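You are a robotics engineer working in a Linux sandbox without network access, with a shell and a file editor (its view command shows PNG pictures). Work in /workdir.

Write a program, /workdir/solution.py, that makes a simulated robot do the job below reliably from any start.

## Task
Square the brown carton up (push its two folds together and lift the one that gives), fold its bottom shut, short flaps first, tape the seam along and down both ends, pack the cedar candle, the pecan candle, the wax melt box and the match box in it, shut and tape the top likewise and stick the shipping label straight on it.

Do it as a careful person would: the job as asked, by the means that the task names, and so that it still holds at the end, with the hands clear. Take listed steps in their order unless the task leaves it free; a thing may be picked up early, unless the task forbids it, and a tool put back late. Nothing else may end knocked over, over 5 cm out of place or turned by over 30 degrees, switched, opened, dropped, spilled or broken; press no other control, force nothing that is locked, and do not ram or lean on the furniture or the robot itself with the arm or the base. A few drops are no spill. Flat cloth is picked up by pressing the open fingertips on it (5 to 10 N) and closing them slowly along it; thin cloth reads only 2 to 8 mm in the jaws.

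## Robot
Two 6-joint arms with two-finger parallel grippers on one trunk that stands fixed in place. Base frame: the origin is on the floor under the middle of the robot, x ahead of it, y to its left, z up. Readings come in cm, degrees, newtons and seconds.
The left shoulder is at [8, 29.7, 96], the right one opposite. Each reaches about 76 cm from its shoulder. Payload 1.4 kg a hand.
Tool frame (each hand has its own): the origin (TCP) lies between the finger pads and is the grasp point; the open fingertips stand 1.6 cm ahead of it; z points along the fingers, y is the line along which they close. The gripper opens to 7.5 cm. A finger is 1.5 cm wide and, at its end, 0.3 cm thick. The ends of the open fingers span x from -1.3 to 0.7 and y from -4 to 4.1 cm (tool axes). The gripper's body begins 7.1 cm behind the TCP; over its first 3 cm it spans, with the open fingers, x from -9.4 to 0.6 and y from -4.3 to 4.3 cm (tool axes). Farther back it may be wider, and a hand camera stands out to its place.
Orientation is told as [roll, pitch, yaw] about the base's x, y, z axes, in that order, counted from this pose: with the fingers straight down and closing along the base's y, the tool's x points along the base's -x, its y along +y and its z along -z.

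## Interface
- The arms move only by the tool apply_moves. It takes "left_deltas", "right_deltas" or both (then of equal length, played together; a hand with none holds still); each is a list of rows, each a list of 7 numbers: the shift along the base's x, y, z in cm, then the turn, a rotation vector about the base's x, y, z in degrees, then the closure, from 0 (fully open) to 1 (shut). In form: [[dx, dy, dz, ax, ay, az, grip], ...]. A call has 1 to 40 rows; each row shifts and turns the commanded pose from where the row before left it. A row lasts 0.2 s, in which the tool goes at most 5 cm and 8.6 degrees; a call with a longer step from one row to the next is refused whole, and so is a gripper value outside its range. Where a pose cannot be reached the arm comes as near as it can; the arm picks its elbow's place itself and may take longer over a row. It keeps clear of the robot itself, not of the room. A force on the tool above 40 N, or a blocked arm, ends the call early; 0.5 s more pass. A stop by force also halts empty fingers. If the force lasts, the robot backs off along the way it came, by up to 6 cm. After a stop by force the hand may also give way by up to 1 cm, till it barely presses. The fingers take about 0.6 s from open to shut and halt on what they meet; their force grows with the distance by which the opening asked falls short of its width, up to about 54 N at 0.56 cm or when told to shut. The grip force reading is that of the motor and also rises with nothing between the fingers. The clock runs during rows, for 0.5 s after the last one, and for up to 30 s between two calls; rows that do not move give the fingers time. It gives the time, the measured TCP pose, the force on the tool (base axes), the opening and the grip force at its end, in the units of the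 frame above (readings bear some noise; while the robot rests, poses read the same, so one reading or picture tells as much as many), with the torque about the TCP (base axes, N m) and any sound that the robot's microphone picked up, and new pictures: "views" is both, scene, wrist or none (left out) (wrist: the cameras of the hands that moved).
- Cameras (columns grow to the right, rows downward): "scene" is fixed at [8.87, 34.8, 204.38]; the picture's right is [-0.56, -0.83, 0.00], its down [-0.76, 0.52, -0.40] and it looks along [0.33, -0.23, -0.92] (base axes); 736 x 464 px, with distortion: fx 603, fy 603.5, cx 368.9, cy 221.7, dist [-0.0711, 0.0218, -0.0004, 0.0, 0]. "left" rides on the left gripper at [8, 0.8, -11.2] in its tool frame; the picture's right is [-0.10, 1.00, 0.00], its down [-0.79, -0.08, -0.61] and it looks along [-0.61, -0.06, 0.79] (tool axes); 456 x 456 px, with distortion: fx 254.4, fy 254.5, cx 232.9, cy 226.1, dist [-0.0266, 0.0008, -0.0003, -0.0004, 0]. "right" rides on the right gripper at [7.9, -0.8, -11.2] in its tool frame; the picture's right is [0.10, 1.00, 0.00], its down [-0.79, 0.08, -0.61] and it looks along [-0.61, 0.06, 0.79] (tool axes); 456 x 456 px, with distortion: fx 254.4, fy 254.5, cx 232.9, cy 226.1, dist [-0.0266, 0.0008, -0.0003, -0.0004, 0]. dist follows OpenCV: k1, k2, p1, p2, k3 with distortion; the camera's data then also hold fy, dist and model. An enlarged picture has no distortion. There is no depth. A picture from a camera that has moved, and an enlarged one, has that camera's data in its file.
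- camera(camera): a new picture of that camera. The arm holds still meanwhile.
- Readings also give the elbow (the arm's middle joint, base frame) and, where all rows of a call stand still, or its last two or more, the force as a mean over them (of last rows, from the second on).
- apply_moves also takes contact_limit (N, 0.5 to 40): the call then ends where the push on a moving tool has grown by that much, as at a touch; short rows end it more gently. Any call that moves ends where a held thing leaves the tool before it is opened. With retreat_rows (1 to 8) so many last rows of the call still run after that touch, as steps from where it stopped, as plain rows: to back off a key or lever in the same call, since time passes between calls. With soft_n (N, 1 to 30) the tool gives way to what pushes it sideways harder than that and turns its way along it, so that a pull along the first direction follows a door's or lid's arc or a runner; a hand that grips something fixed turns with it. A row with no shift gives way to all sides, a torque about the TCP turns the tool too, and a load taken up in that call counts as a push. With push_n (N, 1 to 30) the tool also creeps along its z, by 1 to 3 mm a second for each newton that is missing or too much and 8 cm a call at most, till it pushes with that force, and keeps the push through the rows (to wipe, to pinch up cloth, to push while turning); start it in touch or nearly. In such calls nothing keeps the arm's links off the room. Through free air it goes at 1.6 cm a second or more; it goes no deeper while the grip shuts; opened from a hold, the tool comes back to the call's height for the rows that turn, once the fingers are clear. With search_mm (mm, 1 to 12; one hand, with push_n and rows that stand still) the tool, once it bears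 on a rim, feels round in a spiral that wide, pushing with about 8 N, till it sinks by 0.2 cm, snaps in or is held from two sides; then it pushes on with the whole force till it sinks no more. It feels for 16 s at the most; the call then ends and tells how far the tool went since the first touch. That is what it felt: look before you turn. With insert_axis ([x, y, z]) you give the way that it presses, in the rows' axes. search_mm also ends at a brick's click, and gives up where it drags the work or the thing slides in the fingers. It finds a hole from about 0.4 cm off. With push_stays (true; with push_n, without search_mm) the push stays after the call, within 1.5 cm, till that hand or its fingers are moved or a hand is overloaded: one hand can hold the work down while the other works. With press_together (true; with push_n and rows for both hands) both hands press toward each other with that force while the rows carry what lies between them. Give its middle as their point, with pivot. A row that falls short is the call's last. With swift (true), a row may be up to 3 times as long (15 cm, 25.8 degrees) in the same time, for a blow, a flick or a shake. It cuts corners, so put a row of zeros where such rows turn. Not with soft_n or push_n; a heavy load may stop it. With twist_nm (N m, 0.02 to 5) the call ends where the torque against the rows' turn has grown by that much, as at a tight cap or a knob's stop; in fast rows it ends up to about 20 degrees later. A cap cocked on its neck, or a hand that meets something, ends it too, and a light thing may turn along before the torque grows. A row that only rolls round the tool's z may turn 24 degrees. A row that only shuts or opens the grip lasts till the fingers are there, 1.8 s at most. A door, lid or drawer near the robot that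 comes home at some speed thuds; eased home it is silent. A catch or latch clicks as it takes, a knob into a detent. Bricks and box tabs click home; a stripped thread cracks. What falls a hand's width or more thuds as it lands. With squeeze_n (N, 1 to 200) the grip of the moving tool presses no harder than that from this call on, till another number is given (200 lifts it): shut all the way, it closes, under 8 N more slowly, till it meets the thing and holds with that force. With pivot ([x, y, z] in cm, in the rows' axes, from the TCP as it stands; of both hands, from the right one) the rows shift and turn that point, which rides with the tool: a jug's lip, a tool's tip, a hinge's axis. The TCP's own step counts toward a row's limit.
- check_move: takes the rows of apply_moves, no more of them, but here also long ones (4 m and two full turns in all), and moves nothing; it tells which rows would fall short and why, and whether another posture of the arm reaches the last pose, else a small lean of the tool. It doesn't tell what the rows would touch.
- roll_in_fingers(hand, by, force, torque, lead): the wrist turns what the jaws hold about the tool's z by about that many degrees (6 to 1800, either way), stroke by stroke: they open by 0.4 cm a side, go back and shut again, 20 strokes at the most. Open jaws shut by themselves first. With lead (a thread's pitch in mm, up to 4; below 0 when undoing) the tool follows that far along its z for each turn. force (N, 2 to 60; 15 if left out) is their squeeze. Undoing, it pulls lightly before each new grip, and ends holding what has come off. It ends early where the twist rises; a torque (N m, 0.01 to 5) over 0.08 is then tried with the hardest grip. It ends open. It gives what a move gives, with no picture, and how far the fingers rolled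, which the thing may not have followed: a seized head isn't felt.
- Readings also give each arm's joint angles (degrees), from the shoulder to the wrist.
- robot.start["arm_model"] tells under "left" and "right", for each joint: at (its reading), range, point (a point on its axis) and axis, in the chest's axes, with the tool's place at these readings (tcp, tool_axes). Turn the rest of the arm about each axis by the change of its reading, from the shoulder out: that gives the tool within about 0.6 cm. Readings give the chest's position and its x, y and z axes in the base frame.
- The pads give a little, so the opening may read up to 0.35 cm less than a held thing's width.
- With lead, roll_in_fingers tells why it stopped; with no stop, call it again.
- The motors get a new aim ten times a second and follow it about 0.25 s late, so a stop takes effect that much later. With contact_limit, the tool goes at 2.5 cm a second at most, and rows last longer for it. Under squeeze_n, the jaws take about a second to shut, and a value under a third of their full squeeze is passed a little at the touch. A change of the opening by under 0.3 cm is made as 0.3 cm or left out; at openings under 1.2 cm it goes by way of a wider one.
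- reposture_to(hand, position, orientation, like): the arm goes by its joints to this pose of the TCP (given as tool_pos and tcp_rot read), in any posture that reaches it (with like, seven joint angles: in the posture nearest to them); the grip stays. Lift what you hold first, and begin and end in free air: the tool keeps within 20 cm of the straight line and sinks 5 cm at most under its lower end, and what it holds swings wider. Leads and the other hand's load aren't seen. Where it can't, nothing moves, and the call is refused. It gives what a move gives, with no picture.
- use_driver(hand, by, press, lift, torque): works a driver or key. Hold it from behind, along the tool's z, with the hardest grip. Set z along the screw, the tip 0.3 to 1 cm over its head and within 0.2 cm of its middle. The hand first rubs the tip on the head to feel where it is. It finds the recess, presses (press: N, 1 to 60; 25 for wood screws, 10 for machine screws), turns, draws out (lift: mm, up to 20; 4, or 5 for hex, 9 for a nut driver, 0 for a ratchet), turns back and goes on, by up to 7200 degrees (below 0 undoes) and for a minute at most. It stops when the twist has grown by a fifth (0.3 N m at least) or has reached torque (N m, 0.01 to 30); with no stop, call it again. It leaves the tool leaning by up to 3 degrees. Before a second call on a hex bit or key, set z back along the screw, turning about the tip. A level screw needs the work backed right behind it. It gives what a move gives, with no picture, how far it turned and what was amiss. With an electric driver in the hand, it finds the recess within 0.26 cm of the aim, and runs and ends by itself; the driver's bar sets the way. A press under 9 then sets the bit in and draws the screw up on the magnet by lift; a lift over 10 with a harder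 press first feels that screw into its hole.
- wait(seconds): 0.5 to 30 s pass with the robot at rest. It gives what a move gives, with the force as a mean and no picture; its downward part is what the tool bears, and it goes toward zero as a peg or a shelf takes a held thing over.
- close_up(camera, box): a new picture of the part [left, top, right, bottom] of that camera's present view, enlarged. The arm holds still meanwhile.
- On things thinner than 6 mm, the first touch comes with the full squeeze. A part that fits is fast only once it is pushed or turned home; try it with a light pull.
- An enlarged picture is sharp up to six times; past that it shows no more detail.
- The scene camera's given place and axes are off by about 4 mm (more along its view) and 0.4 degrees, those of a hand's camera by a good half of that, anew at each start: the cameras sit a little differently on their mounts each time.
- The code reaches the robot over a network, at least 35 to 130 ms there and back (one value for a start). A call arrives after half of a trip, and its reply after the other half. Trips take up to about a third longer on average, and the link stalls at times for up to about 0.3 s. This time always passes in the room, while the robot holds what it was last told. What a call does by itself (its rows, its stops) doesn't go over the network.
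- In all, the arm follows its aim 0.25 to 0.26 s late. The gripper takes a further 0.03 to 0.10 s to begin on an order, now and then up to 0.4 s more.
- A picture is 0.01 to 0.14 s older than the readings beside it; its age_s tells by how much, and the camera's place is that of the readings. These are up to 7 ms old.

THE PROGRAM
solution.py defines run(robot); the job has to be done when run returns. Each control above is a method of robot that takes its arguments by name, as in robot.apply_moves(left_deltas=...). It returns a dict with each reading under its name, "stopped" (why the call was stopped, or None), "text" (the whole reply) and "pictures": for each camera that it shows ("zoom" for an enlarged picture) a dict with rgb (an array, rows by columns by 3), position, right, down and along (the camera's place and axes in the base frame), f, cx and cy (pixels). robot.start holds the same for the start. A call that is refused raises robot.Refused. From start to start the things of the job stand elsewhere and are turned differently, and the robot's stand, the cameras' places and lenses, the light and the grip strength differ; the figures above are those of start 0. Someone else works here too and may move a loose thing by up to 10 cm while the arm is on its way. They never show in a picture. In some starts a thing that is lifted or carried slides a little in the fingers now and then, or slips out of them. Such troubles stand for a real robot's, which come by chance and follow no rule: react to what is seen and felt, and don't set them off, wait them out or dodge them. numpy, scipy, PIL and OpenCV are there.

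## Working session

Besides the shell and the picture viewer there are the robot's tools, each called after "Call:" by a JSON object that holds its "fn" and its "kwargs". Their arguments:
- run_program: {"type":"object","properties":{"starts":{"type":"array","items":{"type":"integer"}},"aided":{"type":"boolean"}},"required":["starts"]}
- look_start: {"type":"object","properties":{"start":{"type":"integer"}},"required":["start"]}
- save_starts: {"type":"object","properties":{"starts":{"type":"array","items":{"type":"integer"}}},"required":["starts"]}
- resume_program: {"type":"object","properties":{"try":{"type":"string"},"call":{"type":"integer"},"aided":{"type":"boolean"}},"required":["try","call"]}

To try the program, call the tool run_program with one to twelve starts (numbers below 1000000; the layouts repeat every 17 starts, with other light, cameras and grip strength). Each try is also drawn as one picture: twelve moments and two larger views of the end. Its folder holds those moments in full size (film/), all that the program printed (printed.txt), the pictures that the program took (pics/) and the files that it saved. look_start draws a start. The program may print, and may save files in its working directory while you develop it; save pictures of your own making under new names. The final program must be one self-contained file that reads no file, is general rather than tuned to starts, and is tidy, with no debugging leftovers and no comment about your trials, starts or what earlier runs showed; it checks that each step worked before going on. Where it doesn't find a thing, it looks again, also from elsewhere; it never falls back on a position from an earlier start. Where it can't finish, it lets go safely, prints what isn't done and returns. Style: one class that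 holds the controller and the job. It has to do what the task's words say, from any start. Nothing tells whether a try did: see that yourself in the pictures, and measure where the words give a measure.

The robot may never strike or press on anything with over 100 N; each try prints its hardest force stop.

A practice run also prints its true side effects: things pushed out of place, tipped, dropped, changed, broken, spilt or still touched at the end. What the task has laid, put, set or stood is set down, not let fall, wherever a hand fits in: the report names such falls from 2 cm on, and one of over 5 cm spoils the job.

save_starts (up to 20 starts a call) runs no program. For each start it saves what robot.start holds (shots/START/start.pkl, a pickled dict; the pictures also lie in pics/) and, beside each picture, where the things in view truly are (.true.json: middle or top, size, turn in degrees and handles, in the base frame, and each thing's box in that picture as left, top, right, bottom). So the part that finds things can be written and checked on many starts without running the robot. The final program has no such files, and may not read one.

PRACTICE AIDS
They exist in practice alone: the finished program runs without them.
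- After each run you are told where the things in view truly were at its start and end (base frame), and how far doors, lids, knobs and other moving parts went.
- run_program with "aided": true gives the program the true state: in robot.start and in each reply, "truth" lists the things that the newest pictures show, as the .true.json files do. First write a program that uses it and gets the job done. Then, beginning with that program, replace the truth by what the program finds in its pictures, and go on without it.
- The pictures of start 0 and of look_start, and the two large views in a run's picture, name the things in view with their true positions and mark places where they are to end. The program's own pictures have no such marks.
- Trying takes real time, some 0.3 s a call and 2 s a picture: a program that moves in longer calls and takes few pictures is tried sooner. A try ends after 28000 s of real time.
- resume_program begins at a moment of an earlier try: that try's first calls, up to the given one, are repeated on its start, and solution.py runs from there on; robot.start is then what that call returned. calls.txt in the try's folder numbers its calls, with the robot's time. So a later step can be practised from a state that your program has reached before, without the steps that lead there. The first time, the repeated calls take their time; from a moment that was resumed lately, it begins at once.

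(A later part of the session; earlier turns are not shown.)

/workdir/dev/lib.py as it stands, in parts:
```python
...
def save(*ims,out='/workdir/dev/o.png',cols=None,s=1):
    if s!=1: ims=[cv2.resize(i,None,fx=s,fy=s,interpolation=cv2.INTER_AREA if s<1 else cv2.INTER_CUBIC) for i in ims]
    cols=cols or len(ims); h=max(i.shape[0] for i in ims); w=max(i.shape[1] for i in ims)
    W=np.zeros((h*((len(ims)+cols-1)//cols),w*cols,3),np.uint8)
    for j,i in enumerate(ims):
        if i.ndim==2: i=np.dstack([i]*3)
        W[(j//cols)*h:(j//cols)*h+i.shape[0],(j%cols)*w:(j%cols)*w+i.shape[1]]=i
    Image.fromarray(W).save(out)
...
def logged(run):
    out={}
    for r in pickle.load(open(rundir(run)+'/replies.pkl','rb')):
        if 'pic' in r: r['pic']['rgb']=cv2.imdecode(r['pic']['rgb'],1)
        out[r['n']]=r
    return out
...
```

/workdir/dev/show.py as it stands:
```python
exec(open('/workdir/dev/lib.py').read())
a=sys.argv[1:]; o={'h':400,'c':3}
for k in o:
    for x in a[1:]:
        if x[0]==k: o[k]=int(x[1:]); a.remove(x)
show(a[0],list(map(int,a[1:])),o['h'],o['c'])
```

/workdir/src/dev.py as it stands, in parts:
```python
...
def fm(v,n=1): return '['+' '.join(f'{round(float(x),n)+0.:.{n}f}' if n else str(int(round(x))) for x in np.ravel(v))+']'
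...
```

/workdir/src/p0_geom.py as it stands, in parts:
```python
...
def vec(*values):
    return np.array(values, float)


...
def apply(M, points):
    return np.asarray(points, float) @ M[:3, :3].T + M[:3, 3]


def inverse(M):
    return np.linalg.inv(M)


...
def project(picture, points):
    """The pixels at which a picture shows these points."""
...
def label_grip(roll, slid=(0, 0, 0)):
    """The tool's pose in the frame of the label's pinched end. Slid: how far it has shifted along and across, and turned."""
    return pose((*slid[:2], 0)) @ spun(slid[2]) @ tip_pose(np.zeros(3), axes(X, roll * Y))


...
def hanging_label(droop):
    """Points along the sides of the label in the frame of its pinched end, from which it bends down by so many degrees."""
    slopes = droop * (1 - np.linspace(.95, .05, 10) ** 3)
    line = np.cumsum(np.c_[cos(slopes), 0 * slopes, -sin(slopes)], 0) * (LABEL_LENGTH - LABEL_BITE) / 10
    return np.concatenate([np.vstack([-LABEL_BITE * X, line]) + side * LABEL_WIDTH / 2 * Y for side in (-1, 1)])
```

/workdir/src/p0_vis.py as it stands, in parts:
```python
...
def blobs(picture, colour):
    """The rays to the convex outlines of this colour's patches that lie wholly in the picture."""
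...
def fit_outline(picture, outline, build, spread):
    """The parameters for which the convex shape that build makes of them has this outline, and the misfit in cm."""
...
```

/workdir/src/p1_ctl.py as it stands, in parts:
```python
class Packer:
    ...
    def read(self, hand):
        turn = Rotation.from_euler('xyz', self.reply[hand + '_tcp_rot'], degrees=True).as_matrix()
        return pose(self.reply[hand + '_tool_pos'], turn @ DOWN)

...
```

Call:
{"fn": "resume_program", "kwargs": {"try": "070_start5", "call": 61, "aided": true}}

```text
start 5: the program ran to its end; ended at 125 s after 43 calls; force stops 0; side effects: order label is still touched; order carton back is still touched; picture: runs/071_start5/film.png
truly, at the start (base frame, cm): brown carton middle [46.2, 3.0, 76.2], turned -92.0 degrees; cedar candle middle [62.0, 29.4, 78.3], turned -91.0 degrees; brown carton inside top [41.7, 3.2, 83.6], turned -92.0 degrees; pecan candle middle [54.0, 20.6, 78.3], turned -91.0 degrees; wax melt box middle [62.0, 20.4, 77.8], turned -91.0 degrees; match box middle [54.0, 29.7, 77.5], turned -91.0 degrees; shipping label middle [49.3, -35.9, 83.5], turned -118.0 degrees; brown carton back bottom flap middle [36.8, -11.1, 77.1], turned to 0.0 degrees (shut 90.0, open 0.0); brown carton back wall middle [45.6, -11.5, 77.1], turned to 178.0 degrees (shut 90.0, open 0.0); brown carton front bottom flap middle [37.5, 3.4, 76.2], turned to 0.0 degrees (shut 90.0, open 0.0); brown carton left bottom flap middle [38.0, 6.6, 76.8], turned to 0.0 degrees (shut 90.0, open 0.0); brown carton left wall middle [46.3, 6.3, 76.8], turned to 2.0 degrees (shut 90.0, open 0.0); brown carton back top flap middle [54.3, -11.8, 77.1], turned to 0.0 degrees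 (shut 90.0, open 0.0); brown carton front top flap middle [55.0, 2.6, 76.2], turned to 0.0 degrees (shut 90.0, open 0.0); brown carton left top flap middle [54.7, 5.9, 76.8], turned to 0.0 degrees (shut 90.0, open 0.0); teal t-shirt middle [49.1, 63.9, 79.1], its own corners (two of the hem, then the upper outer ends) [[45.9, 62.8, 76.9], [48.5, 62.2, 76.1], [54.9, 55.3, 76.1], [46.4, 73.9, 76.2]], the middle of its top edge [53.4, 65.6, 76.2], 21% lying open
truly, at the end (base frame, cm): brown carton middle [46.0, 2.6, 76.2], turned -92.0 degrees; cedar candle middle [62.0, 29.4, 78.3], turned -91.0 degrees; brown carton inside top [41.6, 2.8, 83.6], turned -92.0 degrees; pecan candle middle [54.0, 20.6, 78.3], turned -91.0 degrees; wax melt box middle [62.0, 20.4, 77.8], turned -91.0 degrees; match box middle [54.0, 29.7, 77.5], turned -91.0 degrees; shipping label middle [49.9, -3.0, 77.2], turned -55.0 degrees; brown carton back wall middle [45.4, -11.8, 77.1], turned to 178.0 degrees (shut 90.0, open 0.0); brown carton back bottom flap middle [36.6, -11.5, 77.1], turned to 0.0 degrees (shut 90.0, open 0.0); brown carton front top flap middle [54.8, 2.2, 76.2], turned to 0.0 degrees (shut 90.0, open 0.0); brown carton left top flap middle [54.5, 5.5, 76.8], turned to 0.3 degrees (shut 90.0, open 0.0); brown carton left wall middle [46.2, 5.9, 76.8], turned to 2.0 degrees (shut 90.0, open 0.0); brown carton back top flap middle [54.1, -12.2, 77.0], turned to 0.5 degrees (shut 90.0, open 0.0); brown carton front bottom flap middle [37.3, 3.0, 76.2], turned to 0.0 degrees (shut 90.0, open 0.0); brown carton left bottom flap middle [37.8, 6.3, 76.8], turned to 0.0 degrees (shut 90.0, open 0.0); order tray middle [57.9, 25.0, 76.6], turned -91.0 degrees
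truly, parts that move: brown carton back bottom flap turns from 90 (shut) to 0 (open) degrees: 0 at the start, 0 to 0 on the way, 0 at the end; brown carton back wall turns from 90 (shut) to 0 (open) degrees: 178 at the start, 178 to 178 on the way, 178 at the end; brown carton front bottom flap turns from 90 (shut) to 0 (open) degrees: 0 at the start, 0 to 0 on the way, 0 at the end; brown carton left bottom flap turns from 90 (shut) to 0 (open) degrees: 0 at the start, 0 to 0 on the way, 0 at the end; brown carton left wall turns from 90 (shut) to 0 (open) degrees: 2 at the start, 2 to 2 on the way, 2 at the end; brown carton back top flap turns from 90 (shut) to 0 (open) degrees: 0 at the start, 0 to 0.5 on the way, 0.5 at the end; brown carton front top flap turns from 90 (shut) to 0 (open) degrees: 0 at the start, 0 to 0.1 on the way, 0 at the end; brown carton left top flap turns from 90 (shut) to 0 (open) degrees: 0 at the start, 0 to 0.4 on the way, 0.3 at the end
[50.6 -1.5 76.9] 1.3496365742480236
#65 hover [-1.5 0.1 8.8] [-2 0 1] L [17.9 18.7 19.5] [1.3 -0.3 5.7] y-1 t44 z[78.8, 86.3]

@hover=65 t93 #70 a43 [-1.6 0.0 6.8] [0 0 1] L [17.9 18.7 19.5] [1.5 -0.2 3.9] y-1 t41 z[77.2, 84.4]
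#73 a30 [-2.9 -0.1 4.9] [0 0 2] L [17.9 18.7 19.5] [0.7 -0.4 2.9] y-1 t28 z[77.2, 82.5]
#76 a17 [-4.0 0.0 2.9] [1 1 0] L [17.9 18.7 19.5] [0.1 -0.4 2.0] y0 t15 z[77.2, 80.5]
#81 a4 [-4.0 0.0 1.5] [2 -1 2] L [17.9 18.7 19.5] [0.1 -0.5 1.2] y0 t0 z[77.2, 79.0]

@laid=81 t105 <wipe: [270 0 -30] 2.7> #89 press [-4.0 -0.1 1.4] [1 0 1] L [4.2 0.5 0.3] [0.1 -0.5 1.1] y0 t0 z[77.1, 79.0]
#92 wiped [-4.1 -0.1 1.4] [-1 1 4] L [1.5 0.0 0.4] [0.1 -0.5 1.1] y0 t0 z[77.1, 79.0]

@wiped=92 t118 #95 open [-4.2 -0.1 1.2] [0 0 2] L [1.0 -0.1 0.4] [-0.3 -0.5 0.8] y0 t2 z[77.1, 78.3]
#98 back-1.5 [-5.6 -0.2 1.2] [1 -1 -1] L [0.8 -0.2 0.4] [-0.5 -0.6 0.5] y0 t2 z[77.1, 77.7]
#101 back-3 [-7.1 -0.3 1.2] [1 -1 0] L [0.7 -0.1 0.4] [-0.6 -0.7 0.3] y0 t2 z[77.1, 77.4]
#104 back-5 [-9.2 -0.1 1.2] [1 0 -2] L [0.7 -0.2 0.4] [-0.6 -0.7 0.3] y0 t2 z[77.1, 77.4]

@out=104 t125
```

```bash
cd /workdir && python3 dev/show.py 071 64 80 81 92 95 104 h400 c3
```

```text
(no output)
```

View /workdir/dev/o.png

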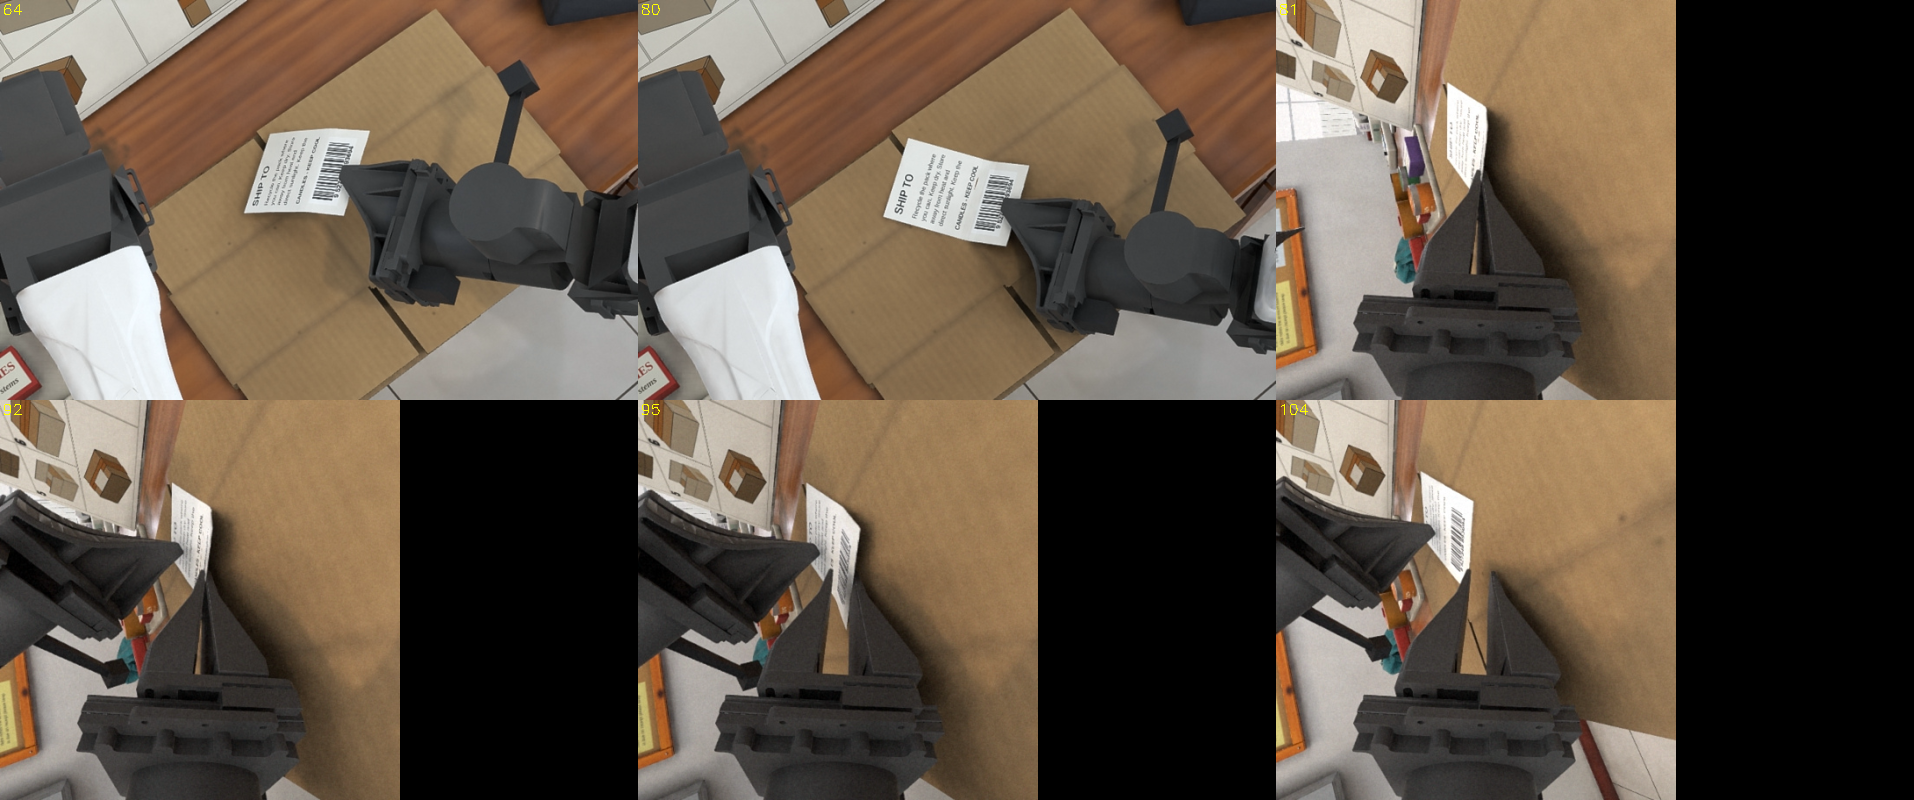

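```bash
cd /workdir && cat > dev/t.py <<'E'
exec(open('/workdir/dev/lib.py').read())
ims=[]
for run,n in (('070',60),('071',64),('071',69)):
    r=logged(run)[n]; pic=r['pic']; M=r['st']['M']['right']
    shape=lambda p: apply(M@inverse(label_grip(-1,p[:3])),hanging_label(18+p[3]))
    t=time.time()
    fits=sorted((fit_outline(pic,o,shape,vec(.6,.6,8,8)) for o in blobs(pic,'white')),key=lambda f:f[1])
    print(time.time()-t,[(fm(p),round(m,2)) for p,m in fits[:5]])
    im=pic['rgb'].copy()
    for q in project(pic,shape(fits[0][0])): cv2.circle(im,tuple(int(v) for v in q),2,(255,0,0),-1)
    ims.append(im)
save(*ims,s=.7)
E
python3 dev/t.py
```

```text
0.2829127311706543 [('[0.0 0.0 -0.1 -1.3]', np.float64(0.03)), ('[0.1 0.0 -0.2 -1.5]', np.float64(0.03)), ('[0.0 0.0 0.1 -1.2]', np.float64(0.03)), ('[-20.6 -20.1 10.7 31.7]', np.float64(0.77)), ('[9.2 13.9 19.9 70.5]', np.float64(0.81))]
0.040265560150146484 [('[0.3 0.3 0.0 -1.7]', np.float64(0.02)), ('[0.4 0.3 -0.1 -2.5]', np.float64(0.02)), ('[0.3 0.3 0.3 -1.0]', np.float64(0.03))]
0.04879450798034668 [('[0.3 0.2 -0.1 -5.0]', np.float64(0.03)), ('[0.3 0.2 0.3 -3.5]', np.float64(0.03)), ('[0.3 0.2 -0.1 -4.5]', np.float64(0.03))]
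```

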